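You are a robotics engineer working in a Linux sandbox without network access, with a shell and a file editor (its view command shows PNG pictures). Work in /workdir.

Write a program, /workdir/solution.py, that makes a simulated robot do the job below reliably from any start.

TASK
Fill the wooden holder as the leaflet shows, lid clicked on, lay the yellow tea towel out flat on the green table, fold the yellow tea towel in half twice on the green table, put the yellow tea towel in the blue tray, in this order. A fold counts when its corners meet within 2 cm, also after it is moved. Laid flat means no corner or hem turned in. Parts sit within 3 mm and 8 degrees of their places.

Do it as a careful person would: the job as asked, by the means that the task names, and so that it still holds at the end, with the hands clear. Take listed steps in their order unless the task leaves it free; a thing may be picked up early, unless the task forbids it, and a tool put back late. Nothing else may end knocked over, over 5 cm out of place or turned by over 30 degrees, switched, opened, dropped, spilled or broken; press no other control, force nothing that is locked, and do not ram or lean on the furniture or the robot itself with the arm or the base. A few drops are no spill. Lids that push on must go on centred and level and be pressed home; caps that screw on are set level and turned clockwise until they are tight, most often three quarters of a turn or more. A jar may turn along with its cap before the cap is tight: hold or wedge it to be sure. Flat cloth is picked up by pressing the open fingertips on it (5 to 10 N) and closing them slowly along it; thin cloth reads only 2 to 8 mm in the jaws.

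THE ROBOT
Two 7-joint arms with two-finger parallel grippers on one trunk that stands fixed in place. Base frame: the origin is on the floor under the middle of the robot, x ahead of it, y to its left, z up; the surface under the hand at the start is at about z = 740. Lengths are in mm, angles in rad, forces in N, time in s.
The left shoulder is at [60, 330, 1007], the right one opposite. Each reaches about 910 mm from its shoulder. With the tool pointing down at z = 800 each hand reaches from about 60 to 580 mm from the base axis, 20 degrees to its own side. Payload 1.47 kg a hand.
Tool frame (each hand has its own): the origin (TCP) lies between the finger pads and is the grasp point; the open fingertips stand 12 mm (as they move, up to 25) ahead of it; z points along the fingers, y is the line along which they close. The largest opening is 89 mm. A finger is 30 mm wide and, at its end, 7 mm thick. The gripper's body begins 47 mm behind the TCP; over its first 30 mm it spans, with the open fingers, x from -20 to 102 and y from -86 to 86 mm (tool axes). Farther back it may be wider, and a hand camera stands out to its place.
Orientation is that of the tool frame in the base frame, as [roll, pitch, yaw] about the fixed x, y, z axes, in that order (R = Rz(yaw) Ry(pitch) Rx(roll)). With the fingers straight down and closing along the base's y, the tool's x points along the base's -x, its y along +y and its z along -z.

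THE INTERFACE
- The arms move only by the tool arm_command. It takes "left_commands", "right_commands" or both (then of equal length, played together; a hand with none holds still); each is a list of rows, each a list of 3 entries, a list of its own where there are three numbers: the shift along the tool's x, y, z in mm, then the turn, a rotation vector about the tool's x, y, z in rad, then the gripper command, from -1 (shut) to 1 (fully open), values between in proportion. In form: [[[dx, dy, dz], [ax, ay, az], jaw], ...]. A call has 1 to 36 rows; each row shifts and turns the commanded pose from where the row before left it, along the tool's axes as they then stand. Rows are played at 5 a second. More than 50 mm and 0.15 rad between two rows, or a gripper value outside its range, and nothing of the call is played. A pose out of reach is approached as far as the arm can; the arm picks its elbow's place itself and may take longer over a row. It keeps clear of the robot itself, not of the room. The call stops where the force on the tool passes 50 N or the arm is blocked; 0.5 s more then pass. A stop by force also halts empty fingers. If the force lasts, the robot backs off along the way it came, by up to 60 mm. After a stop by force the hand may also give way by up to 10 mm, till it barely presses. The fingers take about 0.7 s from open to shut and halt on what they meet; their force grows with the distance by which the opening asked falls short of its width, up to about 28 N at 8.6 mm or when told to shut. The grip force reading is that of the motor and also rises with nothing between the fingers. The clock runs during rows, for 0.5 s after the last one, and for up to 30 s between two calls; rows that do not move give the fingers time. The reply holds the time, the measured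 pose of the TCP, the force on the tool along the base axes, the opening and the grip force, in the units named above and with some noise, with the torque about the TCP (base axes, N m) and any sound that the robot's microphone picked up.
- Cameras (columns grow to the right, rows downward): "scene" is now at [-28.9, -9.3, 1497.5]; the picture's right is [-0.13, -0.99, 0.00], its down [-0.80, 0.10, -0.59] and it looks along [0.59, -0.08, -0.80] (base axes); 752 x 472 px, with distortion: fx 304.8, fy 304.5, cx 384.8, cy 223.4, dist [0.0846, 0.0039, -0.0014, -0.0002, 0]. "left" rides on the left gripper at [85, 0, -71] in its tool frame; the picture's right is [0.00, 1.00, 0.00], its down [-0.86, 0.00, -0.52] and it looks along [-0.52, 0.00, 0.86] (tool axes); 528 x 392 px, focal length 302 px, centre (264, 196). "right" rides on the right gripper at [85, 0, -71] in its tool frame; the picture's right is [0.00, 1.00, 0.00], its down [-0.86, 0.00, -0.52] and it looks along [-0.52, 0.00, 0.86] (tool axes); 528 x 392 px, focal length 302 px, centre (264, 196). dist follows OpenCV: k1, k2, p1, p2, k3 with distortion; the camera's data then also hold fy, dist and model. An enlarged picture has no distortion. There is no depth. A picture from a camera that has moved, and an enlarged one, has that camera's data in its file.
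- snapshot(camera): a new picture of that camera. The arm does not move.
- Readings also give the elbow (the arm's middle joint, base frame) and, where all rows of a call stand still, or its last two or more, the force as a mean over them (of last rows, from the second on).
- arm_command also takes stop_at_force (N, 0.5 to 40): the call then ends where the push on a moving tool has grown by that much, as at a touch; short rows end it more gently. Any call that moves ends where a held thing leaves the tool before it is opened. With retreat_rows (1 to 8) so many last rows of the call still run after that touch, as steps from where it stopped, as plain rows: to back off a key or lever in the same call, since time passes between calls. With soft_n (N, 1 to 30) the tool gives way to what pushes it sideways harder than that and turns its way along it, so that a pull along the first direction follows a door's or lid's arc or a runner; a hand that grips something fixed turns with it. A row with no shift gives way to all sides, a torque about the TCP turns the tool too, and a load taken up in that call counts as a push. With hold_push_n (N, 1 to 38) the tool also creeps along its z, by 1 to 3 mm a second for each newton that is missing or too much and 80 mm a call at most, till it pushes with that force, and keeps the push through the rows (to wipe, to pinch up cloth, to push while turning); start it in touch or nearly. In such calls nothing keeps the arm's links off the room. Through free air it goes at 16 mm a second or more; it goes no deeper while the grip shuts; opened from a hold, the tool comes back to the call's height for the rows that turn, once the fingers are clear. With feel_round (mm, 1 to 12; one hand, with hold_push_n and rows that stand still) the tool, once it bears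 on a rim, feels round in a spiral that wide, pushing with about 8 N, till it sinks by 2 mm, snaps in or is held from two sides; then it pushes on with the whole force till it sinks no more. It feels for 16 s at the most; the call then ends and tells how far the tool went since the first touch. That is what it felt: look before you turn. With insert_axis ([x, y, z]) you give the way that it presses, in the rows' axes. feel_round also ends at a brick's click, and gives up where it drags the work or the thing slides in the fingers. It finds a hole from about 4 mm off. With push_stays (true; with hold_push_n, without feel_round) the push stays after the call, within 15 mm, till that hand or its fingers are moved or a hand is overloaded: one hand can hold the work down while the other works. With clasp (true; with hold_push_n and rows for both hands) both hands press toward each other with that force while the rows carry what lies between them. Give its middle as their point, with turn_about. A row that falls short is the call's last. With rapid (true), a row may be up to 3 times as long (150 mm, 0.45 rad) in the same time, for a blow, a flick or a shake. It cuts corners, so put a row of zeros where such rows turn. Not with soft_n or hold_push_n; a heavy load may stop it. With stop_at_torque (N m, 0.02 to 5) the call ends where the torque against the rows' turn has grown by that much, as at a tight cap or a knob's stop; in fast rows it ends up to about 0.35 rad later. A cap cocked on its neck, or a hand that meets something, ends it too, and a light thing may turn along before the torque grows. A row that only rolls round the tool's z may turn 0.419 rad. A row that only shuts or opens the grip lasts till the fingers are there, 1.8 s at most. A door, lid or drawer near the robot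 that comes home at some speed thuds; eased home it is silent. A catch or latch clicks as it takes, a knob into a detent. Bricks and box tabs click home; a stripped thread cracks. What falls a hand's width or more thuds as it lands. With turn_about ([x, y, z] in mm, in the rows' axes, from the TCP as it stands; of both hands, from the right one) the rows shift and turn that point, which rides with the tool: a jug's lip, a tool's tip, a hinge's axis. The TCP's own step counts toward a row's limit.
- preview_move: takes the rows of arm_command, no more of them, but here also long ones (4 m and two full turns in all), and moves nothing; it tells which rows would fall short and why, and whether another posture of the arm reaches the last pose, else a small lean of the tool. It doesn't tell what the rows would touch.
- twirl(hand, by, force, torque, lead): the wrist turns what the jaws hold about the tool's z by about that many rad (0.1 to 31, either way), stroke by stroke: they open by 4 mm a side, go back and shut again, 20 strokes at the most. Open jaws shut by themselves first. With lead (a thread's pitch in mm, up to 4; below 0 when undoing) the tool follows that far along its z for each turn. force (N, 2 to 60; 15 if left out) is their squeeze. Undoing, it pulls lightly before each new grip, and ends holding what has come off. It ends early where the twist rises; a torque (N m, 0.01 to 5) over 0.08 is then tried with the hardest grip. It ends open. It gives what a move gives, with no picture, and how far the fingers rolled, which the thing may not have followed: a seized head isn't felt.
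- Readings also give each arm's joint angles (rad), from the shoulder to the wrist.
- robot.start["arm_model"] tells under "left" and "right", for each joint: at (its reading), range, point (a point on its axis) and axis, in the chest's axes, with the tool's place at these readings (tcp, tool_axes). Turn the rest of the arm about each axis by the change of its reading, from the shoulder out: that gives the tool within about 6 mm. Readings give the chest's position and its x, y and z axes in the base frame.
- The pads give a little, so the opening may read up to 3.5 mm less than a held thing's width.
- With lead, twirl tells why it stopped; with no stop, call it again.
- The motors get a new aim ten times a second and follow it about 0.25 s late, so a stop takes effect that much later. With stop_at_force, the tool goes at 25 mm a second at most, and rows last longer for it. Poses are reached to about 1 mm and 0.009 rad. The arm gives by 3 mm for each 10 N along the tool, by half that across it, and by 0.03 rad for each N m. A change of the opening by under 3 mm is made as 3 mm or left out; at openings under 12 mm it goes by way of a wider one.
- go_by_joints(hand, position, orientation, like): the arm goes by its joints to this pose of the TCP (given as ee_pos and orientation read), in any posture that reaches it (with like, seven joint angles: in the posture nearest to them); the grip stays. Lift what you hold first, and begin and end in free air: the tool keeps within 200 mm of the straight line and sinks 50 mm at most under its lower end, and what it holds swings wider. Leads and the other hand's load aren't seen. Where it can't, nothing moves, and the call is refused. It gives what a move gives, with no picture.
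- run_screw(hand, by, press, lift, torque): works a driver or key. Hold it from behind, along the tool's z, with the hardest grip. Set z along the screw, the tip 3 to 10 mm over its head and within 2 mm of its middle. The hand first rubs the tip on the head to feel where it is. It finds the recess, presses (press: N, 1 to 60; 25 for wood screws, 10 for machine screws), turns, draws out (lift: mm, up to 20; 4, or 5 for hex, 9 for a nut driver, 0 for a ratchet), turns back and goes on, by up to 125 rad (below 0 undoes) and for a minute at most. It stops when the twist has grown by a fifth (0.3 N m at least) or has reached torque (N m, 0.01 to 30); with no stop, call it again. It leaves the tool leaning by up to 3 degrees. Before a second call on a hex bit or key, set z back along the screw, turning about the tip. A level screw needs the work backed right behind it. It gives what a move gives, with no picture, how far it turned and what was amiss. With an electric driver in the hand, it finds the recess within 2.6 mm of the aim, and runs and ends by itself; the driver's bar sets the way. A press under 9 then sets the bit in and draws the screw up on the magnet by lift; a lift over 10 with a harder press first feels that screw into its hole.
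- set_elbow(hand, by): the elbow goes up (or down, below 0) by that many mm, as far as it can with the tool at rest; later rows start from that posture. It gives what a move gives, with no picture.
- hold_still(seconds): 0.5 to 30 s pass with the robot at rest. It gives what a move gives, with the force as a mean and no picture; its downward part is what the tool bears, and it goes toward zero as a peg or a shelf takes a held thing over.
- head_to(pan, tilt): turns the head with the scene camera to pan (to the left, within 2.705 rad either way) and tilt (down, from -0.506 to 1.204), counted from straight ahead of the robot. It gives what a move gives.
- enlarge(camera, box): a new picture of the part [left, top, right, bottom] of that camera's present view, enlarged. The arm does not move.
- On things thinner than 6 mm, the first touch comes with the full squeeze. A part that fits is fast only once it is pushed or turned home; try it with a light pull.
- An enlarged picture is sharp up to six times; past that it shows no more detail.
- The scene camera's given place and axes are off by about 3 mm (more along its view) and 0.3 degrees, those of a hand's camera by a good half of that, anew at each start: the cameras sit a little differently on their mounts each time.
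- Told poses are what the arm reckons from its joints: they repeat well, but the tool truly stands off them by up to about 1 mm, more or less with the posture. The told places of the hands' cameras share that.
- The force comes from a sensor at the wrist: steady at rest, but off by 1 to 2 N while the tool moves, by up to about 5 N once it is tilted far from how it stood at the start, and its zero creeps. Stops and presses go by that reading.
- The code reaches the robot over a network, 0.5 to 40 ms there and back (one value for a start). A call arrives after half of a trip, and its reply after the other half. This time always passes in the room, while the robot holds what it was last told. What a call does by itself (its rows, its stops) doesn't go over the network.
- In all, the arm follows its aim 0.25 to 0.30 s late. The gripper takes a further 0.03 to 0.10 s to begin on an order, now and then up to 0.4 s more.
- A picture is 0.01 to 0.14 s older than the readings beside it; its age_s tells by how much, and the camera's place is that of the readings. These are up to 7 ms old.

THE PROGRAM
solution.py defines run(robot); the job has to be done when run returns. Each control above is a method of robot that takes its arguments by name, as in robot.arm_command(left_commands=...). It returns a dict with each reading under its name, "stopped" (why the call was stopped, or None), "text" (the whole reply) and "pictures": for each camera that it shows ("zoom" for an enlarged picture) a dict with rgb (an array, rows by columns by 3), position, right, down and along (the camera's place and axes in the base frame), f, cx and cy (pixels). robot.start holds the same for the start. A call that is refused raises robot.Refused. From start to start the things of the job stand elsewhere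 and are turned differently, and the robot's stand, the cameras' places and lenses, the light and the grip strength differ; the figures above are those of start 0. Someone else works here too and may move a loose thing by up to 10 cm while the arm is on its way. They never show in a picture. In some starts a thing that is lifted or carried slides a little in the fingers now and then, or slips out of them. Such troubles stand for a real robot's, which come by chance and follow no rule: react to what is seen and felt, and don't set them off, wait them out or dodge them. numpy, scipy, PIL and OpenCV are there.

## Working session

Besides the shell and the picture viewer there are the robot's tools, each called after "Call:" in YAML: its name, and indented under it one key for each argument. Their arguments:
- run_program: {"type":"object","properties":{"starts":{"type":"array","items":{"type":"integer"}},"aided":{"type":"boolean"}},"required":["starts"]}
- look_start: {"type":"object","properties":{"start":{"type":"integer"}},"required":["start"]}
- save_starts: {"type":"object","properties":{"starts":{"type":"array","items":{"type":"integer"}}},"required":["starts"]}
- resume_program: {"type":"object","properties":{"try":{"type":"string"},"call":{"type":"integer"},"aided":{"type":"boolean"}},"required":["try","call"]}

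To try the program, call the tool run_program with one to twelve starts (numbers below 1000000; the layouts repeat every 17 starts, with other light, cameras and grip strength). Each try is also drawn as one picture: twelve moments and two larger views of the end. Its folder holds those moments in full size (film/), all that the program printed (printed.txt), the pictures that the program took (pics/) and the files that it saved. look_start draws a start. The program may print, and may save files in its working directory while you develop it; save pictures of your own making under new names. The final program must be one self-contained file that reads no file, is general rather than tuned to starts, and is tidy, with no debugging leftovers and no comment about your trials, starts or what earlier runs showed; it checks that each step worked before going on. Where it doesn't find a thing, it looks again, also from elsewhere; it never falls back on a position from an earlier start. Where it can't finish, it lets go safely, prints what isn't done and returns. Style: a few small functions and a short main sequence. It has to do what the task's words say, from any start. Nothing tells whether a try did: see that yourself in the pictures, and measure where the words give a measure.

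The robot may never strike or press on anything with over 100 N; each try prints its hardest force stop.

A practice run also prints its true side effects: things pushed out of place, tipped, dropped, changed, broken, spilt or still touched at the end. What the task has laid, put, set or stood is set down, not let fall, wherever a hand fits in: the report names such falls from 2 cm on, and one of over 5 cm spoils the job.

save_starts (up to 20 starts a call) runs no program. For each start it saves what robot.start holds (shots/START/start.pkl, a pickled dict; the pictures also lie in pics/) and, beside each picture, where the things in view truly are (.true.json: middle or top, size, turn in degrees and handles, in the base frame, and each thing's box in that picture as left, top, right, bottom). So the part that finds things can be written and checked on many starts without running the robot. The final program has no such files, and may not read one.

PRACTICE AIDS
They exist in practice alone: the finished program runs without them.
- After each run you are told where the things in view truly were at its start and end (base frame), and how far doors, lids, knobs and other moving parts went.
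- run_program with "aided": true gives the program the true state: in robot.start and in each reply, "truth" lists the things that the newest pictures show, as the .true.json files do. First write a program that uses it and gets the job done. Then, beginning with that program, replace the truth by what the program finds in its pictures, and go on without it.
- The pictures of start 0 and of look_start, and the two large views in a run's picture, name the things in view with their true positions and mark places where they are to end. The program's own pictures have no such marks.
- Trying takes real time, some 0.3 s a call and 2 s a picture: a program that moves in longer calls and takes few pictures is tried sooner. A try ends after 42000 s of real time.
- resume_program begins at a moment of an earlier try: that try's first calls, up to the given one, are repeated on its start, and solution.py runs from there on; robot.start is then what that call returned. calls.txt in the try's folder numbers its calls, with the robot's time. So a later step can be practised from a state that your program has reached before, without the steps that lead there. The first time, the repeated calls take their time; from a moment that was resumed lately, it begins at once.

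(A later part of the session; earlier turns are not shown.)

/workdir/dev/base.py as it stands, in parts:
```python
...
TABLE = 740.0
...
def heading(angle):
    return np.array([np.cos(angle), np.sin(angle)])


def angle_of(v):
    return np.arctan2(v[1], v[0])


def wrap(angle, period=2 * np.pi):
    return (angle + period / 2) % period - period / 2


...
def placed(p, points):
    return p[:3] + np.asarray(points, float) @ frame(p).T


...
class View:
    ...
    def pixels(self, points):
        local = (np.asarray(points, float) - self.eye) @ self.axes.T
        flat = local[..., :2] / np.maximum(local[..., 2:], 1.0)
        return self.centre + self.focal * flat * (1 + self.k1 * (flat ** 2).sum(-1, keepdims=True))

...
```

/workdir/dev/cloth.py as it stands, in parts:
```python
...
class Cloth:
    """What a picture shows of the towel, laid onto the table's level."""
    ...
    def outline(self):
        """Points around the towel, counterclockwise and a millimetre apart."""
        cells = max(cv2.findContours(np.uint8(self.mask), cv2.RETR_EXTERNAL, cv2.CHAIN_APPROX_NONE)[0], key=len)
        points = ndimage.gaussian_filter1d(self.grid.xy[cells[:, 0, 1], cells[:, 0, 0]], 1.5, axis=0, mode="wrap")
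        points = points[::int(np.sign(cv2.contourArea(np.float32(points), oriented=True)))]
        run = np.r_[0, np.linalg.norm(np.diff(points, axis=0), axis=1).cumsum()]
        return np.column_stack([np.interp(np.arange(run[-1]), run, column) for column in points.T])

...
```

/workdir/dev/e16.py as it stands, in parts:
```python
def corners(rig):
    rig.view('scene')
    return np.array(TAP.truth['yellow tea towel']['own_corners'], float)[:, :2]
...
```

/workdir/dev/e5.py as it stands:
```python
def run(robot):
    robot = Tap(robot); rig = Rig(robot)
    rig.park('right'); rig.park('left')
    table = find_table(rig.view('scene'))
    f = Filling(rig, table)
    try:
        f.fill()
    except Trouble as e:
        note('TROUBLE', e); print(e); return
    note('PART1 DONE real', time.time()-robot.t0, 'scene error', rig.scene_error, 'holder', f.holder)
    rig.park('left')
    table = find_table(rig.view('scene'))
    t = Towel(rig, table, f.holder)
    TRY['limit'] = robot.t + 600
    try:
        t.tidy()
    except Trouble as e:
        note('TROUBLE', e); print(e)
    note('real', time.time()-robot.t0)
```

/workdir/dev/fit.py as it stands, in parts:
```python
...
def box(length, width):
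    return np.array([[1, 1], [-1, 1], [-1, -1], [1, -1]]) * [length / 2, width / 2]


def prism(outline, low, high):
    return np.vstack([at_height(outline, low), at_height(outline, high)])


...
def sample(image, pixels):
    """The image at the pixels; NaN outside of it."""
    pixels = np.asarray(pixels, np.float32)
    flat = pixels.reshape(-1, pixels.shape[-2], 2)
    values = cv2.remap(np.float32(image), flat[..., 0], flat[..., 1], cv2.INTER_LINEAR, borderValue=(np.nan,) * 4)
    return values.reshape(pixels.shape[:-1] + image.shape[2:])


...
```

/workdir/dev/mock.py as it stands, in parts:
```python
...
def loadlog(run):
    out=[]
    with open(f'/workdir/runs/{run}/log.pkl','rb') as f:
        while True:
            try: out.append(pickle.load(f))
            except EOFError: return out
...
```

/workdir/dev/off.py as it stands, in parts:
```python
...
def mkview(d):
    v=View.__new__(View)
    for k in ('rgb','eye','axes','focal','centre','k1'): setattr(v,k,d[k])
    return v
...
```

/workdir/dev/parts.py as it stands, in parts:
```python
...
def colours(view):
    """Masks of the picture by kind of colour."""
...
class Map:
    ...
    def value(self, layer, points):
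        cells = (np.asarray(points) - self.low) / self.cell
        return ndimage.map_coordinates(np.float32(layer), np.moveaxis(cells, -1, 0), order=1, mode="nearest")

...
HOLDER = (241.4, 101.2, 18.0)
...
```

```bash
cd /workdir; cat dev/fit.py; sed -n 1,364p dev/holder.py
```

```text
# ---------------------------------------------------------------- fitting shapes to pictures

def circle(radius, count=40):
    return radius * heading(np.arange(count) * 2 * np.pi / count).T


def box(length, width):
    return np.array([[1, 1], [-1, 1], [-1, -1], [1, -1]]) * [length / 2, width / 2]


def prism(outline, low, high):
    return np.vstack([at_height(outline, low), at_height(outline, high)])


def along_sides(corners, spacing):
    """Points along a closed polygon, and the direction of the side at each."""
    points, ways = [], []
    for a, b in zip(corners, np.roll(corners, -1, axis=0)):
        count = max(1, int(np.linalg.norm(b - a) / spacing))
        points += [a + (b - a) * (k + 0.5) / count for k in range(count)]
        ways += [unit(b - a)] * count
    return np.array(points), np.array(ways)


def covered(view, points, solids, margin):
    """Which points lie, in the picture, within margin pixels of one of the convex solids."""
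    hulls = [cv2.convexHull(view.pixels(solid).astype(np.float32)) for solid in solids]
    return np.array([any(cv2.pointPolygonTest(hull, (float(u), float(v)), True) > -margin for hull in hulls)
                     for u, v in view.pixels(points)], bool)


def silhouette(view, p, solids):
    """Points and directions along the outline of convex solids at pose p, in their own frame."""
    points, ways = [], []
    for k, solid in enumerate(solids):
        order = cv2.convexHull(view.pixels(placed(p, solid)).astype(np.float32), clockwise=True, returnPoints=False)
        on, way = along_sides(solid[order[:, 0]], 1.5)
        free = ~covered(view, placed(p, on), [placed(p, other) for other in solids[:k] + solids[k + 1:]], 3)
        points.append(on[free])
        ways.append(way[free])
    return np.vstack(points), np.vstack(ways)


def sample(image, pixels):
    """The image at the pixels; NaN outside of it."""
    pixels = np.asarray(pixels, np.float32)
    flat = pixels.reshape(-1, pixels.shape[-2], 2)
    values = cv2.remap(np.float32(image), flat[..., 0], flat[..., 1], cv2.INTER_LINEAR, borderValue=(np.nan,) * 4)
    return values.reshape(pixels.shape[:-1] + image.shape[2:])


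def find_edges(view, image, points, ways, reach):
    """Near each point, the pixel where the image drops most from the left of the way to its right."""
    pixels = view.pixels(points)
    tangent = view.pixels(points + ways * 0.1) - pixels
    normal = tangent[:, ::-1] * [-1, 1] / (np.linalg.norm(tangent, axis=1, keepdims=True) + 1e-9)
    span = reach * view.focal[0] / np.linalg.norm(points.mean(0) - view.eye) + 1.5
    offsets = np.arange(-span - 1, span + 1.01, 0.25)
    profile = sample(image, pixels[:, None] + offsets[:, None] * normal[:, None])
    drop = np.nan_to_num(profile[:, :-8] - profile[:, 8:])
    best = (drop * (1 - 0.4 * (offsets[4:-4] / span) ** 2)).argmax(1)
    around = np.clip(best[:, None] + np.arange(-6, 7), 0, drop.shape[1] - 1)
    peak = np.take_along_axis(drop, around, 1)
    weight = np.maximum(peak - 0.6 * peak[:, 6:7], 0) + 1e-9
    shift = (weight * offsets[4:-4][around]).sum(1) / weight.sum(1)
    return pixels + shift[:, None] * normal, normal, peak[:, 6], np.isfinite(profile).all(1)


def fit_pose(view, edges, guess, leeway, blinds=(), reaches=(5, 3, 1.5, 0.8)):
    """Shifts a model till its edges lie on the picture's; gives its pose and the share of edges that agree.

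    edges(p) lists (image, points, directions); leeway is how far each of the six numbers may be off.
    """
    p, free = guess.copy(), np.array(leeway) > 0
    scale = view.focal[0] / np.linalg.norm(guess[:3] - view.eye)
    for reach in reaches:
        found = []
        for image, points, ways in edges(p):
            pixels, normals, strength, inside = find_edges(view, image, placed(p, points), ways @ frame(p).T, reach)
            seen = inside & ~covered(view, placed(p, points), blinds, 0)
            found.append(np.column_stack([points, pixels, normals, strength])[seen])
        found = np.vstack(found)
        clear = found[found[:, 7] > 4]
        if len(clear) < 12:
            return guess, 0.0

        def misses(values):
            p[free] = values
            return ((view.pixels(placed(p, clear[:, :3])) - clear[:, 3:5]) * clear[:, 5:7]).sum(1) / scale

        def cost(values):
            soft = misses(values) / (0.2 * reach)
            soft = np.sign(soft) * np.sqrt(np.log1p(soft ** 2))
            return np.concatenate([soft, (values - guess[free]) / np.array(leeway)[free]])

        off = misses(least_squares(cost, p[free], x_scale=np.array(leeway)[free], max_nfev=15).x)
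    return p, (abs(off) < 0.2 + 0.4 / scale).sum() / len(found)


def channel(view, weights):
    return cv2.GaussianBlur(view.rgb.astype(np.float32) @ np.float32(weights), (0, 0), 0.8)


# ---------------------------------------------------------------- filling the holder

HAND = "left"
CLEAR = TABLE + 78  # a carried part's underside passes over everything at this height
PECKS = [np.vstack([[0, 0], circle(radius, count)]) - [0.9, 0]  # rounds of tries around a seat, in the hand's axes
         for radius, count in [(1, 4), (1.6, 7), (2.6, 11)]]


def finger_blinds(rig):
    """Solids that hold the two fingers."""
    hand, gap = rig.pose(HAND), rig.width(HAND)
    finger = prism(box(37, 22), -finger_reach(gap) - 2, 40)
    return [placed(hand, finger + [0, side * (gap / 2 + 9), 0]) for side in (-1, 1)]


def grasp_pose(part, at, turn, pitch):
    """The hand's pose when it holds the part whose underside is at `at`."""
    tips = placed(at, [0, 0, part.tips + 15 * np.sin(pitch) * (part.tips < 10)])
    return tips_at(pose(at, 0, turn, pitch * heading(turn)), tips, part.width)


def room_around(view, part, at, table):
    """A map of how far the table is free around a part."""
    grid = Map(at[:2] - 90, at[:2] + 90, 1.5)
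    taken = grid.layer(view, ~colours(view)["green"], TABLE + 15) > 0.5
    taken &= ((grid.xy > table[0] + 15) & (grid.xy < table[1] - 15)).all(-1)
    for solid in solids_of(part):
        own = view.on_plane(view.pixels(placed(at, solid)), TABLE + 15)
        taken &= ~ndimage.binary_dilation(grid.filled(own), iterations=3)
    taken[0, 0] = True
    return grid, ndimage.distance_transform_edt(~taken) * grid.cell


class Filling:
    """Puts the parts into the holder, with the left hand."""

    def __init__(self, rig, table):
        self.rig, self.table = rig, table
        self.filled, self.spots, self.holder = [], {}, None
        self.levels = []  # the table's height as the hand's camera has seen it

    def levelled(self, p):
        return pose(p, np.median(self.levels), p[3])

    def overviews(self):
        """Views of the parts' side of the table: the head's first, then the hand's from several places."""
        rig, (low, high) = self.rig, self.table
        rig.park(HAND)
        area = np.array([[low[0], high[1]], [low[0], high[1] - 700], [low[0] + 480, high[1] - 350]])
        yield rig.close_view("scene", rig.view("scene"), at_height(area, TABLE))
        for ahead, across in [(120, 170), (330, 170), (330, 430), (120, 430), (120, 700)]:
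            yield rig.look(HAND, (min(low[0] + ahead, 650), high[1] - across), 260)

    def seat(self, part):
        return pose(placed(self.holder, part.seat), self.holder[2] + part.seat[2], self.holder[3])

    def seated_solids(self):
        return [placed(self.seat(part), solid * [1.1, 1.1, 1]) for part in self.filled for solid in solids_of(part)]

    def is_loose(self, xy):
        inside = (abs(turned(xy - self.holder[:2], -self.holder[3])) < np.array(HOLDER[:2]) / 2).all()
        return not inside and (xy > self.table[0] - 25).all() and (xy < self.table[1] + 25).all()

    def survey(self, view):
        """Notes where the view shows the parts that are still to go in."""
        grid = Map(self.table[0] + [-25, 350], self.table[1] + [-100, 25], 1.25)
        for part in RINGS + [STAMPS[0], POT, LID]:
            if part.kind == "stamp" or part not in self.filled:
                self.spots[self.key(part)] = [xy for xy in spot_parts(view, grid, part) if self.is_loose(xy)][:6]

    @staticmethod
    def key(part):
        return part.kind if part.kind == "stamp" else part.name

    def find_holder(self):
        """Fixes the holder's pose with the hand's camera, starting where it was seen last."""
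        rig, views, guess = self.rig, self.overviews(), self.holder
        while True:
            if guess is not None:
                rig.rise(HAND, TABLE + 160)
                rig.move({HAND: upright(HAND, guess, TABLE + 210)}, step=30, rest=1)
                view = rig.view(HAND)
                found = spot_holder(view, Map(guess[:2] - 260, guess[:2] + 260, 4), self.filled)
                note("holder", guess, found)
                if found is not None:
                    break
            view = next(views, None)
            if view is None:
                raise Trouble("the holder is nowhere to be seen")
            guess = spot_holder(view, Map(*self.table, 4), self.filled)
            if guess is not None and self.holder is None:
                self.holder = guess
                self.survey(view)
        if self.levels:
            found[3] = self.holder[3] + wrap(found[3] - self.holder[3], np.pi)
        elif np.linalg.norm(self.holder[:2] - found[:2]) < 15:
            rig.scene_error = self.holder[:3] - at_height(found[:2], TABLE)
        self.levels.append(found[2])
        self.holder = self.levelled(found)
        return view

    def inspect(self, xy, parts):
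        """Looks at a place from above; gives (part, pose, view) if one of the parts stands there or near."""
        for _ in range(2):
            view = self.rig.look(HAND, xy, 130)
            near = [spot for spot in spot_parts(view, Map(xy - 140, xy + 140, 1.25), parts[0]) if self.is_loose(spot)]
            if not near:
                note("nothing at", xy, parts[0].name)
                return None
            last, xy = xy, min(near, key=lambda spot: np.linalg.norm(spot - xy))
            if np.linalg.norm(xy - last) < 30:
                break
        close = self.rig.close_view(HAND, view, prism(box(75, 75) + xy, TABLE, TABLE + 50))
        p, share, part = max(((*fit_loose(close, part, xy), part) for part in parts), key=lambda fit: fit[1])
        note("inspect", part.name, p[:4], share)
        if share < (0.75 if part.kind == "stamp" else 0.55):
            return None
        self.levels.append(p[2])
        return part, self.levelled(p), view

    def find(self, parts):
        views = self.overviews()
        while True:
            spots = self.spots.get(self.key(parts[0]), [])
            while spots:
                if found := self.inspect(spots.pop(0), parts):
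                    return found
            view = next(views, None)
            if view is None:
                raise Trouble(f"the {parts[0].name} is nowhere to be seen")
            self.survey(view)

    def choose_grasp(self, part, at, view):
        """The hand's pose on the part: with room for the fingers, and in reach here and over the seat."""
        grid, room = room_around(view, part, at, self.table)
        fingers = np.array([[x, side * (part.width / 2 + y)] for x in range(-16, 17, 4) for y in (5, 12, 19)
                            for side in (-1, 1)])
        choices = []
        for twist in np.arange(-2.0, 2.01, 0.1):
            turn = bearing(HAND, at) + twist
            for pitch in np.arange(0, 0.4, 0.04):
                grasp = grasp_pose(part, raised(at, TABLE - np.median(self.levels)), turn, pitch)
                over = carried(grasp, at, self.goal(part, at, grasp))
                if in_reach(HAND, raised(grasp, 70)) and in_reach(HAND, raised(over, 70)):
                    free = min(grid.value(room, turned(fingers, turn) + at[:2]).min(), 10)
                    choices.append((abs(twist) + abs(over[3] - bearing(HAND, over)) + 12 * pitch - free, grasp))
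                    break
        if not choices:
            raise Trouble(f"the {part.name} is out of reach")
        return min(choices, key=lambda choice: choice[0])[1]

    def goal(self, part, held, hand):
        """The pose on its seat that the held part gets to with the wrist least turned."""
        seat = self.seat(part)
        turn = held[3] + bearing(HAND, seat) - hand[3]
        if part.sides:
            turn += wrap(seat[3] - turn, 2 * np.pi / part.sides)
        elif part.kind != "ring":  # the fingers pass between the stamps' stems
            turn += wrap(seat[3] - bearing(HAND, seat), np.pi / 2)
        return pose(seat, seat[2], turn)

    def holds(self, part):
        return abs(self.rig.width(HAND) - part.width + 1.5) < 4

    def grip(self, part):
        """Shuts the fingers on the part; tells whether they hold it."""
        rig, here = self.rig, self.rig.pose(HAND)
        rig.move({HAND: here}, gap=part.width + 4, rest=1)
        rig.move({HAND: here}, gap=part.width - 10, rest=2)
        if self.holds(part):
            return True
        note("EMPTY", rig.width(HAND))
        self.let_go(part)
        return False

    def let_go(self, part):
        self.rig.move({HAND: self.rig.pose(HAND)}, gap=part.width + 10, rest=2)

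    def pick(self, part, at, view):
        """Grips the part; gives its pose between the fingers, or None."""
        rig, grasp = self.rig, self.choose_grasp(part, at, view)
        above = raised(grasp, part.height - part.tips + 12)
        rig.move({HAND: [raised(grasp, 70), above]}, gap=part.width + 18, step=30, rest=2)
        view = rig.view(HAND)
        seen, share = fit_pose(view, part_edges(view, part), at, [3, 3, 0, 0.1 * bool(part.sides), 0, 0],
                               finger_blinds(rig))
        note("pregrasp", (seen - at)[:4], share, grasp[3:])
        if share < 0.15 or np.linalg.norm(seen[:2] - at[:2]) > (12 if share > 0.7 else 5):
            keep("pregrasp", view, at=at, part=part.name, blinds=finger_blinds(rig))
            return None
        grasp[:2] += seen[:2] - at[:2]
        if rig.move({HAND: grasp}, step=5, stop_at_force=6) or not self.grip(part):
            note("BUMP")
            return None
        across = heading(grasp[3] + np.pi / 2)
        seen[:2] -= (seen[:2] - rig.pose(HAND)[:2]) @ across * across
        return seen

    def carry(self, held, to, **options):
        """Moves the held part to a pose; gives the pose that it has then."""
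        hand = self.rig.pose(HAND)
        self.rig.move({HAND: carried(hand, held, to)}, **options)
        return carried(held, hand, self.rig.pose(HAND))

    def compare(self, part, held):
        """Fits the held part and the holder in one picture; gives the part's pose and whether the holder is there."""
        rig = self.rig
        view, blinds = rig.view(HAND), finger_blinds(rig)
        close = rig.close_view(HAND, view, placed(held, prism(circle(max(part.width, 36) / 2 + 6), 0, part.height)))
        edges, spin = part_edges(close, part), 0.1 * bool(part.sides)
        seen, share = fit_pose(close, edges, held, [2, 2, 0, spin, 0.03, 0.03], blinds)
        slid, better = fit_pose(close, edges, held, [4, 4, 4, 3 * spin, 0.1, 0.1], blinds, (8, 5, 3, 1.5, 0.8))
        note("   free fit", np.r_[(slid - held)[:3] @ frame(rig.pose(HAND)), np.degrees((slid - held)[3:])], better)
        if better > share + 0.2:
            seen, share = slid, better
        blinds += [placed(seen, solid * [1.15, 1.15, 1]) for solid in solids_of(part)] + self.seated_solids()
        holder, agree = fit_pose(view, holder_edges(view, self.filled), self.levelled(self.holder),
                                 [5, 5, 0, 0.1, 0, 0], blinds, (9, 5, 3, 1.5, 0.8))
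        note("compare part", np.r_[(seen - held)[:3] @ frame(rig.pose(HAND)), np.degrees((seen - held)[3:])], round(share, 2),
             "holder", np.r_[(holder - self.holder)[:3], np.degrees((holder - self.holder)[3])], round(agree, 2))
        keep("compare", view, close=vars(close), held=held, seen=seen, holder=holder, guess=self.holder, blinds=blinds,
             part=part.name, hand=rig.pose(HAND), width=rig.width(HAND), filled=[p.name for p in self.filled])
        if agree > 0.45:
            self.holder = holder
        return seen if share > 0.3 else held, agree > 0.45

    def align(self, part, held):
        """Brings the held part over its seat; gives its pose, or None if it has left the fingers."""
        rig = self.rig
        held = self.carry(held, raised(held, CLEAR - held[2]), step=20)
        for _ in range(6):
            if self.holds(part):
                goal = self.goal(part, held, rig.pose(HAND))
                held = self.carry(held, raised(goal, CLEAR - goal[2]), step=20, rest=2)
            if not self.holds(part):
                return None
            held, there = self.compare(part, held)
            if not there:
                hand = rig.pose(HAND)
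                self.find_holder()
                held = carried(held, hand, rig.pose(HAND))
            elif np.linalg.norm((held - self.goal(part, held, rig.pose(HAND)))[[0, 1, 3]] * [1, 1, 60]) < 6:
                return held
        raise Trouble("the holder does not keep its place")

    def insert(self, part, held):
        """Lowers the part into its seat and lets go of it there; tells whether that worked."""
        for pecks in PECKS:
            held = self.align(part, held)
            if held is None:
                return False
            goal = self.goal(part, held, self.rig.pose(HAND))
            held = self.carry(held, raised(goal, held[2] - goal[2]))
            held = self.carry(held, raised(goal, part.depth + 4), step=12, rest=1)
            for offset in turned(pecks, self.rig.pose(HAND)[3]):
                aim = goal + np.r_[offset, 0, 0, 0, 0]
                held = self.carry(held, raised(aim, part.depth + 3), rest=1)
                held = self.carry(held, raised(aim, -3), step=1.5, stop_at_force=4)
                note("down", offset, (held - goal)[:3], self.rig.force(HAND), self.rig.width(HAND), (self.rig.state["stopped"] or "")[:60])
                if not self.holds(part):
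                    return False
                if held[2] - goal[2] < 3:
                    self.let_go(part)
                    return True
                held = self.carry(held, raised(held, goal[2] + part.depth + 3 - held[2]))
        return False

    def put_back(self, part, grasp):
        """Sets a part that is still in the fingers down where it was picked up."""
        if self.holds(part):
            rig, over = self.rig, raised(grasp, CLEAR - TABLE)
            rig.move({HAND: [raised(rig.pose(HAND), max(over[2] - rig.pose(HAND)[2], 0)), over, raised(grasp, 15)]}, step=20)
            rig.move({HAND: raised(grasp, -5)}, step=3, stop_at_force=4)
            self.let_go(part)

    def is_seated(self, part, view):
        """Whether a view from above the holder shows the part in its seat."""
        seat = self.seat(part)
        close = self.rig.close_view(HAND, view, placed(seat, prism(circle(40), 0, part.height)))
        p, share = fit_pose(close, part_edges(close, part), seat, [3, 3, 3, 0.1 * bool(part.sides), 0.1, 0.1])
        note("seated?", part.name, p - seat, share)
        return share > 0.4 and np.linalg.norm((p - seat)[:3]) < 3.5 and np.linalg.norm((p - seat)[3:]) < 0.13

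    def recover(self, part, home):
        """Sees where a part has fallen, and stands it on its old place if it leans; tells whether it is seated."""
        rig, xy = self.rig, self.rig.pose(HAND)[:2]
        note("SLIPPED", rig.width(HAND), xy, rig.state["stopped"])
        if np.linalg.norm(xy - self.seat(part)[:2]) < 60 and self.is_seated(part, self.find_holder()):
            return True
        for reach in (130, 30):
            view = rig.look(HAND, xy, 60 + reach + 60 * (reach < 50))
            at, share = fit_fallen(view, part, xy, reach, [(done, self.seat(done)) for done in self.filled])
            note("fallen", at, share, [t for n, t in TAP.truth.items() if part.name.split()[0] in n])
            keep("fallen", view, at=at, part=part.name, xy=xy, holder=self.holder, filled=[p.name for p in self.filled])
            xy = at[:2]
        tilt = np.linalg.norm(at[4:])
        if share > 0.4 and (tilt > 0.12 or not self.is_loose(xy)):
            turn = bearing(HAND, xy) + (wrap(angle_of(at[4:]) - bearing(HAND, xy), np.pi) if tilt > 0.12 else 0)
            grasp = grasp_pose(part, at, turn, np.clip(at[4:] @ heading(turn), -0.35, 0.8))
            rig.move({HAND: raised(grasp, 70)}, gap=part.width + 18, rest=1)
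            rig.move({HAND: grasp}, step=5, stop_at_force=6)
            if self.grip(part):
                held = self.carry(at, raised(at, max(CLEAR + 10 - at[2], 40)), step=20)
                level = pose(home, CLEAR, at[3])
                held = self.carry(self.carry(held, level, step=20), raised(level, TABLE + 25 - CLEAR), step=20)
                self.carry(held, raised(level, TABLE - 5 - CLEAR), step=3, stop_at_force=4)
                self.let_go(part)
                xy = home[:2]
        self.spots[self.key(part)].insert(0, xy)
        return False

    def click_lid(self):
        """Presses the lid home with the shut fingers."""
        rig = self.rig
        top = raised(self.seat(LID), LID.height)
        for _ in range(3):
            rig.rise(HAND, top[2] + 60)
            above = upright(HAND, top, top[2] + 45, bearing(HAND, top) + np.pi / 2)
            lowest = np.clip(np.linalg.norm(above[4:]) * 150, 0, 6) * unit(above[4:])  # a leaning tip bears on its edge
            above = tips_at(above, top[:3] + [*lowest, 12], 0)
            rig.move({HAND: above}, gap=0, rest=2)
            rig.sounds.clear()
            rig.move({HAND: raised(above, -20)}, step=1.5, stop_at_force=5)
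            note("touch", (rig.pose(HAND) - above)[:3])
            for _ in range(20):
                force = rig.force(HAND)
                if rig.sounds or np.linalg.norm(force) > 43:
                    break
                rig.move({HAND: rig.pose(HAND) + np.r_[0.15 * force[:2], -2.5, 0, 0, 0]}, step=1)
                note("pressed", (rig.pose(HAND) - above)[:3], rig.force(HAND), rig.sounds, rig.state["stopped"])
            rig.move({HAND: raised(rig.pose(HAND), 40)})
            if any("snap" in sound or "click" in sound for sound in rig.sounds):
                return
        raise Trouble("the lid did not click")

    def place(self, parts):
        """Puts one of these parts into the holder."""
        for _ in range(8):
            part, at, view = self.find(parts)
            held = self.pick(part, at, view)
            if held is None:
                self.spots[self.key(part)].insert(0, at[:2])
                continue
            grasp = self.rig.pose(HAND)
            try:
                seated = self.insert(part, held)
            finally:
                self.put_back(part, grasp)
            if seated or self.recover(part, at):
                self.filled.append(part)
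                return
        raise Trouble(f"the {part.name} is not in the holder")

    def fill(self):
        self.find_holder()
        for parts in [[ring] for ring in RINGS] + [STAMPS] * 4 + [[POT], [LID]]:
            self.place([part for part in parts if part not in self.filled])
        self.click_lid()
        view = self.find_holder()
        keep("filled", view, holder=self.holder)
        for part in STAMPS + [RINGS[-1], LID]:
            self.is_seated(part, view)
```

```bash
cd /workdir/dev; cat m13.py off.py; python3 m18.py 033; cp ../solution.py /tmp/solution_033.py; cat base.py fit.py parts.py holder.py cloth.py towel.py dbg.py e5.py > /tmp/s.py; grep -n "def colours" -A25 parts.py; grep -n "class Map" -A30 parts.py
```

```text
from off import *
def draw_cloth(v,c,truth=None,res=1.25,text=''):
    g=c.grid; im=np.uint8(np.nan_to_num(sample(v.rgb,v.pixels(at_height(g.xy,741)))))[...,::-1].copy()
    pts=g.xy[c.mask]
    def px(p): return tuple(int(x) for x in ((np.array(p[:2])-g.low)/g.cell)[::-1].round())
    if len(pts)<10: return im[::-1,::-1].copy()
    for p in c.outline()[::3]: cv2.circle(im,px(p),0,(255,0,255),-1)
    for k in c.corners: cv2.line(im,px(k.xy),px(k.xy+18*heading(k.outward)),(0,0,255) if k.quality>.4 else (255,0,0),2)
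    if truth is not None:
        for p in truth: cv2.circle(im,px(p),5,(0,0,0),1)
    lo=np.maximum(((pts.min(0)-50-g.low)/g.cell).astype(int),0); hi=((pts.max(0)+50-g.low)/g.cell).astype(int)
    im=im[lo[0]:hi[0],lo[1]:hi[1]][::-1,::-1].copy()
    for k in c.corners:
        if k.quality>.1:
            u,w=px(k.xy+25*heading(k.outward)); cv2.putText(im,f'{k.quality:.2f}'[1:],(im.shape[1]-1-(u-lo[1])-12,im.shape[0]-1-(w-lo[0])+4),0,.45,(255,255,255),1)
    cv2.putText(im,text,(3,14),0,.5,(255,255,255),1)
    return im
def sheet(ims,cols,out='/workdir/view/m.png',k=1.0):
    ims=[cv2.resize(i,None,fx=k,fy=k,interpolation=cv2.INTER_AREA) for i in ims]; rows=[]
    for i in range(0,len(ims),cols):
        r=ims[i:i+cols]; H=max(x.shape[0] for x in r); rows.append(np.hstack([np.pad(x,((0,H-x.shape[0]+3),(0,3),(0,0))) for x in r]))
    W=max(r.shape[1] for r in rows); cv2.imwrite(out,np.vstack([np.pad(r,((0,0),(0,W-r.shape[1]),(0,0))) for r in rows]))
if __name__=='__main__':
    ims=[]
    for run in ('008_start8','008_start12'):
        for d in loadlog(run):
            if d['tag'] in('released zoom','flat zoom','pile','corner','tip'):
                v=mkview(d); t0=time.time(); c=Cloth(v,(280,-400),(900,450)); T=np.array(d['truth']['own_corners'])
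                print(d['tag'],round(time.time()-t0,2),[(round(k.quality,2),int(np.linalg.norm(T[:,:2]-k.xy,axis=1).min()),k.faults) for k in c.corners if k.quality>.12])
                ims.append(draw_cloth(v,c,T))
    sheet(ims,5)
import pickle, sys, glob, os, time
sys.path.insert(0,'/workdir/dev')
from mont import mont
for _f in ('base','fit','parts','holder','cloth','towel'):
    if os.path.exists(f'/workdir/dev/{_f}.py'): exec(compile(open(f'/workdir/dev/{_f}.py').read(),_f+'.py','exec'))
def mkview(d):
    v=View.__new__(View)
    for k in ('rgb','eye','axes','focal','centre','k1'): setattr(v,k,d[k])
    return v
def load(run):
    return pickle.load(open(f'/workdir/runs/{run}/log.pkl','rb'))
def picview(path):
    import json
    d=json.load(open(path[:-4]+'.json')); d['rgb']=cv2.imread(path)[...,::-1].copy()
    return View(d)
def bgr(im): return np.ascontiguousarray(im[...,::-1])
def rectify(v,c,half,z,res,yaw=0):
    hx,hy=(half,half) if np.isscalar(half) else half
    xs=np.arange(-hx,hx,res)+res/2; ys=np.arange(-hy,hy,res)+res/2
    G=np.stack(np.meshgrid(xs,-ys),-1)
    P=at_height(turned(G,yaw)+np.array(c[:2]),z)
    px=v.pixels(P).astype(np.float32)
    return cv2.remap(v.rgb,px[...,0],px[...,1],cv2.INTER_CUBIC)
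def dots(im,px,col=(0,255,255),k=1):
    for u,v in np.reshape(px,(-1,2)):
        if abs(u)<5000 and abs(v)<5000: cv2.circle(im,(int(round(((u+.5)*k-.5)*16)),int(round(((v+.5)*k-.5)*16))),12,col,-1,cv2.LINE_AA,4)
    return im
np.set_printoptions(precision=2,suppress=True,linewidth=170)
def loadlog(run):
    out=[]
    with open(f'/workdir/runs/{run}/log.pkl','rb') as f:
        while True:
            try: out.append(pickle.load(f))
            except EOFError: return out
def note(*a): print(*[round(float(x), 2) if isinstance(x, (float, np.floating)) else x for x in a])
def keep(*a,**k): pass
start51 ASTRAY208 holder 252s | 221 a33 l0.1m11 r0.0m33 S334 | 245 a74 l0.7m5 r0.4m31 S215 | 270 a98 HEM-3.0/288 l1.0m23 r1.0m13 | 295 a93 l1.0m5 r1.0m41 S232 | 319 a127 l0.6m2 r0.1m72 S232 | 343 a114 HEM-3.0/289 l1.0m4 r1.0m43 | 368 a88 l1.0m28 r1.0m7 S220 | 392 a130 HEM3.1/297 r1.0m10 l1.0m6 | 413 a92 l1.0m6 r1.0m33 EMPTY | 429 a88 r0.7m44 l0.2m29 S450 | 452 a87 l0.6m5 r0.3m47 S343 | 475 a104 TROUBLE477
start52 holder 269s | 229 a46 r0.0m53 EMPTY | 239 a46 r0.1m37 l0.6m2 EMPTY | 260 a53 r0.2m42 l0.4m19 S258 | 284 a80 r1.0m33 S248 | 302 a104 r1.0m50 S427 | 320 a78 r1.0m37 S511 | 337 a67 l0.7m2 r0.0m62 S316 | 360 a56 r1.0m39 EMPTY | 375 a53 r0.1m51 l0.1m1 S376 | 398 a64 l0.7m3 r0.3m9 S397 | 421 a46 r1.0m40 EMPTY | 436 a46 l0.0m9 r0.2m113 S326 | 459 a39 r0.0m74 | 473 a32 l0.2m68 | 487 a28 TROUBLE487
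start53 holder 252s | 212 a36 l0.0m5 r0.5m2 S355 | 235 a87 l0.7m6 r0.2m14 S384 | 258 a63 r1.0m28 S532 | 275 a84 r1.0m26 S279 | 293 a100 r1.0m24 ASTRAY294 ASTRAY295 NOTREACHED295 ASTRAY297 ASTRAY298 | 302 a103 l0.7m9 r0.3m23 S362 | 326 a106 r1.0m30 S263 | 345 a105 r1.0m25 S416 | 363 a81 | 369 a86 r0.6m5 l0.2m76 S291 | 392 a100 l0.4m2 r0.1m70 S191 | 417 a93 r1.0m31 S381 | 435 a96 | 441 a104 HEM-1.6/290 r1.0m10 l1.0m9 NOTIN442 | 446 a104 HEM-1.6/289 r1.0m10 l1.0m9 NOTIN447 | 451 a104 HEM-1.6/289 r1.0m10 l1.0m9 NOTIN452 | 456 a104 TROUBLE456
start54 holder 276s | 230 a42 l0.2m4 r0.1m20 S376 | 254 a88 l0.7m2 r0.1m8 S333 | 278 a57 | 284 a57 l0.1m13 r0.1m35 LOST296 | 307 a30 r0.0m121 l0.1m235 EMPTY | 328 a30 r0.1m158 | 342 a27 l0.1m2 r0.1m45 ASTRAY354
start55 holder 330s | 278 a37 r0.2m17 l0.1m89 S237 | 304 a67 l0.0m94 r0.1m79 EMPTY | 325 a68 l0.7m3 r0.0m9 S289 | 349 a61 r1.0m33 S260 | 367 a116 HEM2.9/315 r1.0m4 l1.0m2 | 392 a86 l1.0m6 r1.0m30 S244 | 416 a132 HEM-3.1/313 l1.0m2 r1.0m3 | 437 a106 l1.0m2 r1.0m4 S257 | 461 a142 STAGE0 | 485 FOLD1 a76 STAGE1 | 530 FOLD1 a72 | 561 FOLD2 a38 | 578 FOLD2 a38 LOST584 | 590 FOLD2 a35 LOST596 | 602 FOLD2 a35
start56 holder 250s | 209 a36 r0.1m5 l0.1m33 S259 | 235 a69 l0.7m3 r0.1m12 S475 | 258 a85 r1.0m29 S252 | 276 a88 r1.0m73 S421 | 294 a62 | 300 a67 r0.0m68 l0.0m14 S370 | 324 a75 l0.6m2 r0.0m197 S234 | 348 a44 r1.0m29 S345 | 365 a111 HEM-1.5/290 r1.0m1 l1.0m36 NOTIN370 | 374 a110 HEM-1.5/291 r1.0m1 l1.0m36 NOTIN375 | 379 a110 HEM-1.5/291 r1.0m1 l1.0m37 NOTIN380 | 384 a110 r0.6m3 EMPTY | 394 a110 HEM-1.5/291 r1.0m2 l1.0m36 NOTIN395 | 399 a110 HEM-1.5/291 r1.0m1 l1.0m36 NOTIN400 | 404 a110 HEM-1.5/291 r1.0m2 l1.0m36 NOTIN405 | 409 a110 r0.0m70 l0.8m36 S385 | 432 a109 r1.0m28 S252 | 450 a116 r1.0m20 S441 | 468 a83 TROUBLE470
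start57 holder 254s | 210 a42 r0.1m48 l0.1m89 ASTRAY222
start58 holder 245s | 208 a40 r0.4m53 l0.6m2 S289 | 231 a74 r1.0m31 S246 | 250 a108 | 256 a109 l0.7m2 r0.5m64 S397 | 280 a113 r1.0m27 ASTRAY281 ASTRAY282 NOTREACHED282 | 289 a113 l0.7m3 r0.0m60 S392 | 312 a79 r1.0m34 S245 | 330 a109 HEM2.9/316 r1.0m2 l1.0m2 | 355 a96 l1.0m3 r1.0m4 S237 | 379 a141 STAGE0 | 403 FOLD1 a73 STAGE1 | 515 FOLD1 a71 | 546 FOLD2 a39 LOST552 | 558 FOLD2 a37 LOST564 | 570 FOLD2 a35 | 592 TRAY a29
start59 holder 329s | 289 a38 r0.0m56 l0.2m37 S296 | 312 a64 l0.7m4 r0.1m78 LOST324 | 334 a24 r0.0m12 l0.1m17 S329 | 358 a53 l0.1m5 r0.0m62 S308 | 381 a77 l0.5m3 r0.2m47 S425 | 404 a79 r1.0m34 S257 | 422 a86 r1.0m46 S430 | 440 a48 r1.0m38 EMPTY | 455 a48 r0.0m63 l0.1m9 S256 | 480 a39 r0.0m57 l0.0m78 EMPTY | 501 a35 r0.1m82 l0.1m17 S283 | 524 a39 TROUBLE524
start60 holder 253s | 211 a43 l0.7m3 r0.1m20 S455 | 235 a89 HEM-2.1/313 l1.0m3 r1.0m19 | 260 a97 l1.0m6 r1.0m0 S255 | 284 a134 HEM3.0/316 r1.0m2 l1.0m2 | 305 a105 l1.0m13 r1.0m1 S263 | 329 a144 STAGE0 | 353 FOLD1 a73 ASTRAY399 ASTRAY424 ASTRAY472 STAGE1 | 483 FOLD1 a72 | 514 FOLD2 a38 LOST520 | 526 FOLD2 a36 | 539 FOLD2 a38 | 561 TRAY a37
start61 holder 268s | 219 a45 l0.7m2 EMPTY | 230 a46 l0.6m2 r0.2m76 S430 | 253 a96 r1.0m35 S392 | 270 a121 r1.0m33 S249 ASTRAY282
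start62 holder 378s | 329 a37 r0.0m59 l0.7m6 S313 | 352 a70 r1.0m31 S255 | 370 a96 | 376 a100 l0.1m79 r0.0m56 S369 | 399 a68 r0.4m3 l0.4m8 S287 | 422 a59 r1.0m49 S360 | 439 a50 r1.0m31 S283 | 457 a49 | 463 a47 r0.1m28 l0.1m9 S427 | 488 a64 l0.8m3 r0.0m39 S279 | 512 a73 r1.0m28 S260 | 531 a120 HEM3.0/296 r1.0m2 l1.0m15 | 556 a90 l1.0m13 r1.0m4 S244 | 580 a139 TROUBLE580
19:def colours(view):
20-    """Masks of the picture by kind of colour."""
21-    red, blue = tints(view)
22-    return {"green": (red < -0.14) & (blue < 0.05), "red": red > 0.55, "blue": (red < -0.15) & (blue > 0.15),
23-            "warm": (red > 0) & (red < 0.5) & (blue < -0.22), "reddish": red > 0.05,
24-            "pink": (red > 0.17) & (blue > -0.25), "pale": (red > -0.14) & (red < 0.2) & (blue > -0.25),
25-            "yellow": (red > -0.05) & (red < 0.45) & (blue + red < -0.33)}
26-
27-
28-class Map:
29-    """A grid over the table: rows run along x, columns along y."""
30-
31-    def __init__(self, low, high, cell):
32-        self.low, self.cell = np.array(low, float), cell
33-        self.shape = tuple(np.ceil((np.array(high) - self.low) / cell).astype(int))
34-        self.xy = self.low + cell * np.indices(self.shape).transpose(1, 2, 0)
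35-
36-    def layer(self, view, image, z):
37-        """The image laid onto the level z; 0 where the picture does not reach."""
38-        return np.nan_to_num(sample(image, view.pixels(at_height(self.xy, z))))
39-
40-    def value(self, layer, points):
41-        cells = (np.asarray(points) - self.low) / self.cell
42-        return ndimage.map_coordinates(np.float32(layer), np.moveaxis(cells, -1, 0), order=1, mode="nearest")
43-
44-    def filled(self, outline):
28:class Map:
29-    """A grid over the table: rows run along x, columns along y."""
30-
31-    def __init__(self, low, high, cell):
32-        self.low, self.cell = np.array(low, float), cell
33-        self.shape = tuple(np.ceil((np.array(high) - self.low) / cell).astype(int))
34-        self.xy = self.low + cell * np.indices(self.shape).transpose(1, 2, 0)
35-
36-    def layer(self, view, image, z):
37-        """The image laid onto the level z; 0 where the picture does not reach."""
38-        return np.nan_to_num(sample(image, view.pixels(at_height(self.xy, z))))
39-
40-    def value(self, layer, points):
41-        cells = (np.asarray(points) - self.low) / self.cell
42-        return ndimage.map_coordinates(np.float32(layer), np.moveaxis(cells, -1, 0), order=1, mode="nearest")
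43-
44-    def filled(self, outline):
45-        cells = (cv2.convexHull(np.float32(outline))[:, 0] - self.low) / self.cell
46-        return cv2.fillConvexPoly(np.zeros(self.shape, np.uint8), np.int32(cells[:, ::-1].round()), 1) > 0
47-
48-    def mean_in(self, layer, inside, radius):
49-        """At each cell, the mean of the layer over the offsets for which inside(offsets) holds."""
50-        n = int(radius / self.cell) + 1
51-        kernel = np.float32(inside(self.cell * (np.indices((2 * n + 1,) * 2).transpose(1, 2, 0) - n)))
52-        return cv2.filter2D(layer, -1, kernel / kernel.sum(), borderType=cv2.BORDER_CONSTANT)
53-
54-    def ring_mean(self, layer, inner, outer):
55-        return self.mean_in(layer, lambda d: (np.hypot(*d.T).T >= inner) & (np.hypot(*d.T).T <= outer), outer)
56-
57-    def peaks(self, score, least, apart):
58-        """Places of the local maxima, best first."""
```

View /workdir/view/m.png

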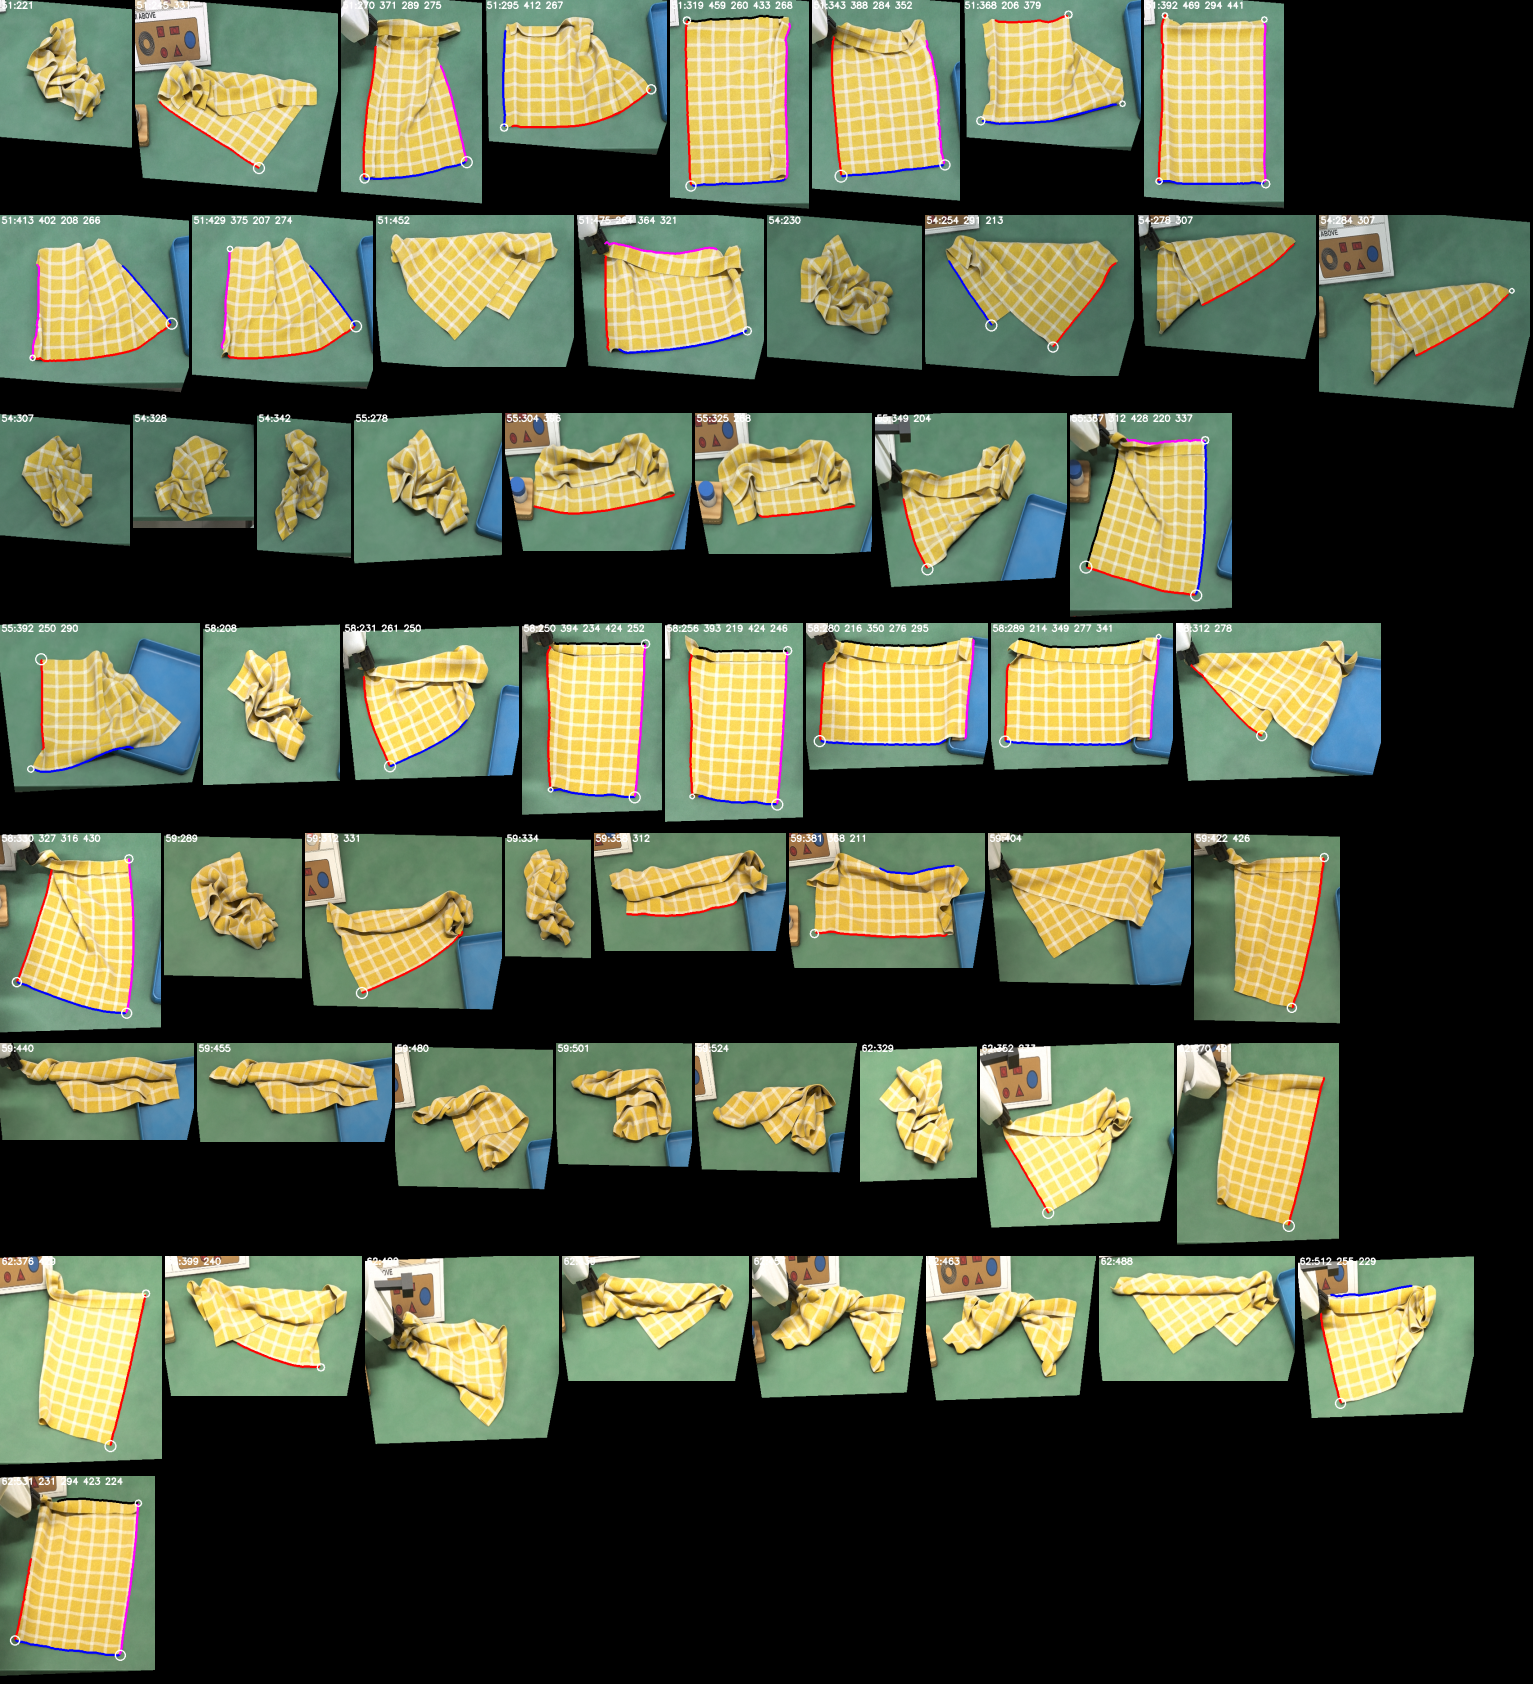

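```bash
cd /workdir/dev; cat > m26.py <<'EOF'
from m13 import *
for run,n in [('033_start51',452),('033_start59',404),('033_start62',488),('033_start51',245),('033_start59',422),('033_start62',370)]:
    d=[d for d in loadlog(run) if 'low' in d and d['n']==n][0]
    self=Cloth(mkview(d),d['low']-[30,0],d['high'])
    points = self.outline()
    back, ahead = points - np.roll(points, 18, axis=0), np.roll(points, -18, axis=0) - points
    way, bend = angle_of((back + ahead).T), wrap(angle_of(ahead.T) - angle_of(back.T))
    inside = points + 26 * heading(way + np.pi / 2).T
    core = self.weave * ndimage.binary_erosion(self.mask, iterations=3)
    real, imaginary, weight = (self.grid.value(ndimage.gaussian_filter(layer, 15 / self.grid.cell), inside) for layer in (core.real, core.imag, abs(core)))
    al=((real + 1j * imaginary) * np.exp(-4j * way)).real/weight
    k=np.argmin(points[:,0]); print(run,n,points[k], [(c.xy.round().tolist(),round(c.quality,2)) for c in self.corners[:3]])
    idx=(k+np.arange(-300,301,20))%len(points)
    print('  bend',(bend[idx]*10).round().astype(int)); print('  alig',(al[idx]*10).round().astype(int))
# hanging length
import re
for run in sorted(glob.glob('/workdir/runs/033_*')):
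    run=os.path.basename(run); L=loadlog(run); out=[]
    H=[d for d in L if d['tag']=='compare'][-1]['holder']; lane=min(140, placed(H, prism(box(*HOLDER[:2]), 0, 0))[:, 1].min() - 80)
    front={0:375,1:325,2:375,3:275,4:425,5:425,6:275,7:325,8:275,9:425,10:425,11:425}[int(run[9:])%17]
    for d in L:
        if d['tag']=='peek stretched':
            v=mkview(d); C=np.array(d['truth']['own_corners'])
            z=np.arange(0,460,5.); ys=np.arange(-150,151,10.)+min(lane-130,-40)
            P=np.stack(np.broadcast_arrays(front+130.,ys[None],TABLE+z[:,None]),-1)
            y=np.nan_to_num(sample(colours(v)['yellow'],v.pixels(P)))>.5
            low=z[(y.sum(1)>=2).argmax()]
            out.append(f"{470-low:.0f}/{TABLE+470-C[:,2].min():.0f}")
    print(run,' '.join(out))
EOF
python3 m26.py
```

```text
033_start51 452 [483.64   5.01] [([541.0, -146.0], np.float64(0.66)), ([483.0, 4.0], np.float64(0.59)), ([780.0, -261.0], np.float64(0.28))]
  bend [ 9 -1 -4  1  0  0  3  1  0  1  0  0  0  0 -1 16  0  0  0  0  0 -8 -3  0 -1 15  1  0  0  0  0]
  alig [ 3  2  5  2  1 -1  3  6  7  7  7  7  7  7  7 -7  7  7  7  7  7  0  3  6  7 -7  7  7  7  6  7]
033_start59 404 [423.89  10.42] [([421.0, 12.0], np.float64(0.69)), ([508.0, -231.0], np.float64(0.24)), ([731.0, -289.0], np.float64(0.12))]
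  bend [10  9  4 -6  2  1  0  0  0  1 -2  2 -1  1  1 13  0  0  1 -1  0  0  0  0 -1 -5  0 -4  1 13  0]
  alig [-2  2 -3 -6 -3  0  3  5  7  7  7  7  7  7  7 -7  7  7  7  8  7  7  6  5 -1 -3  4  3  4 -3  3]
033_start62 488 [613.98 -54.95] [([612.0, -55.0], np.float64(0.77)), ([633.0, -230.0], np.float64(0.69)), ([828.0, 93.0], np.float64(0.09))]
  bend [  8  -4  16   5   1  -7  -1   0  -1   1   0  -1   0   0   0  14   1   0   0  -2   0  -1 -10   0   0   1  13   0   0   0   0]
  alig [ 4  1 -2 -1 -4 -3  3  3  6  6  6  6  6  6  7 -7  7  6  6  5  5  5 -4  6  7  7 -7  7  6  6  5]
033_start51 245 [575.21 -76.78] [([575.0, -77.0], np.float64(0.68)), ([750.0, -237.0], np.float64(0.37)), ([803.0, -237.0], np.float64(0.29))]
  bend [ 1  0  1  0  0  0  0  0  0  0 -1  0  0  0  0 14  0  0  0  1 -1  0  0  0  0 -2 -5  9  4  3  7]
  alig [ 2  4  6  7  7  7  7  7  7  7  7  8  7  7  7 -7  7  7  7  7  7  7  7  6  3 -4  2 -2  5  6 -6]
033_start59 422 [318.4 -55. ] [([319.0, -57.0], np.float64(0.56)), ([736.0, -146.0], np.float64(0.47)), ([365.0, 102.0], np.float64(0.31))]
  bend [ 1  1 -1 -1  2 -1  2  9  0  1 -1  0  2  1 -1 14 -1  1  1  0  1  0  0  0  0  0  0  0  0  0  1]
  alig [ 5  1  0  4  2  1  0 -1  7  7  7  7  7  7  7 -7  7  7  7  7  7  7  7  7  7  7  7  7  7  7  7]
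033_start62 370 [ 462.18 -167.11] [([460.0, -170.0], np.float64(0.69)), ([875.0, -270.0], np.float64(0.14)), ([523.0, 29.0], np.float64(0.06))]
  bend [ 1  0  0 -1  3 11 -4  1 -1  1  1  0 -1  0  0 14  1  0  0  0  0  0  0  0  0  0  0  0  0 -1  1]
  alig [ 2  3  3  1 -1  1  2  6  7  7  7  7  7  7  8 -7  8  7  8  7  7  7  7  7  7  7  7  7  7  7  7]
033_start51 200/217 405/408 435/406 405/395 455/407 240/223 280/260
033_start52 290/259 420/409 190/188 150/172 155/195 175/217 100/124 70/95
033_start53 255/232 190/206 215/207 440/419 305/268 455/408 230/206 280/259 470/427 320/270
033_start54 250/225 200/245
033_start55 160/141 230/262 440/404 425/400 430/408
033_start56 185/161 210/224 420/411 165/151 225/266 195/249 305/232 245/257 440/412 220/221
033_start57 
033_start58 265/278 425/407 260/255 225/212 400/408 435/408
033_start59 195/210 120/121 155/189 190/222 390/403 125/118 170/211 145/107
033_start60 215/231 410/407 430/418
033_start61 275/252 300/268 400/404
033_start62 275/255 410/406 185/207 260/268 150/182 175/169 190/207 265/282 420/400 430/403
```

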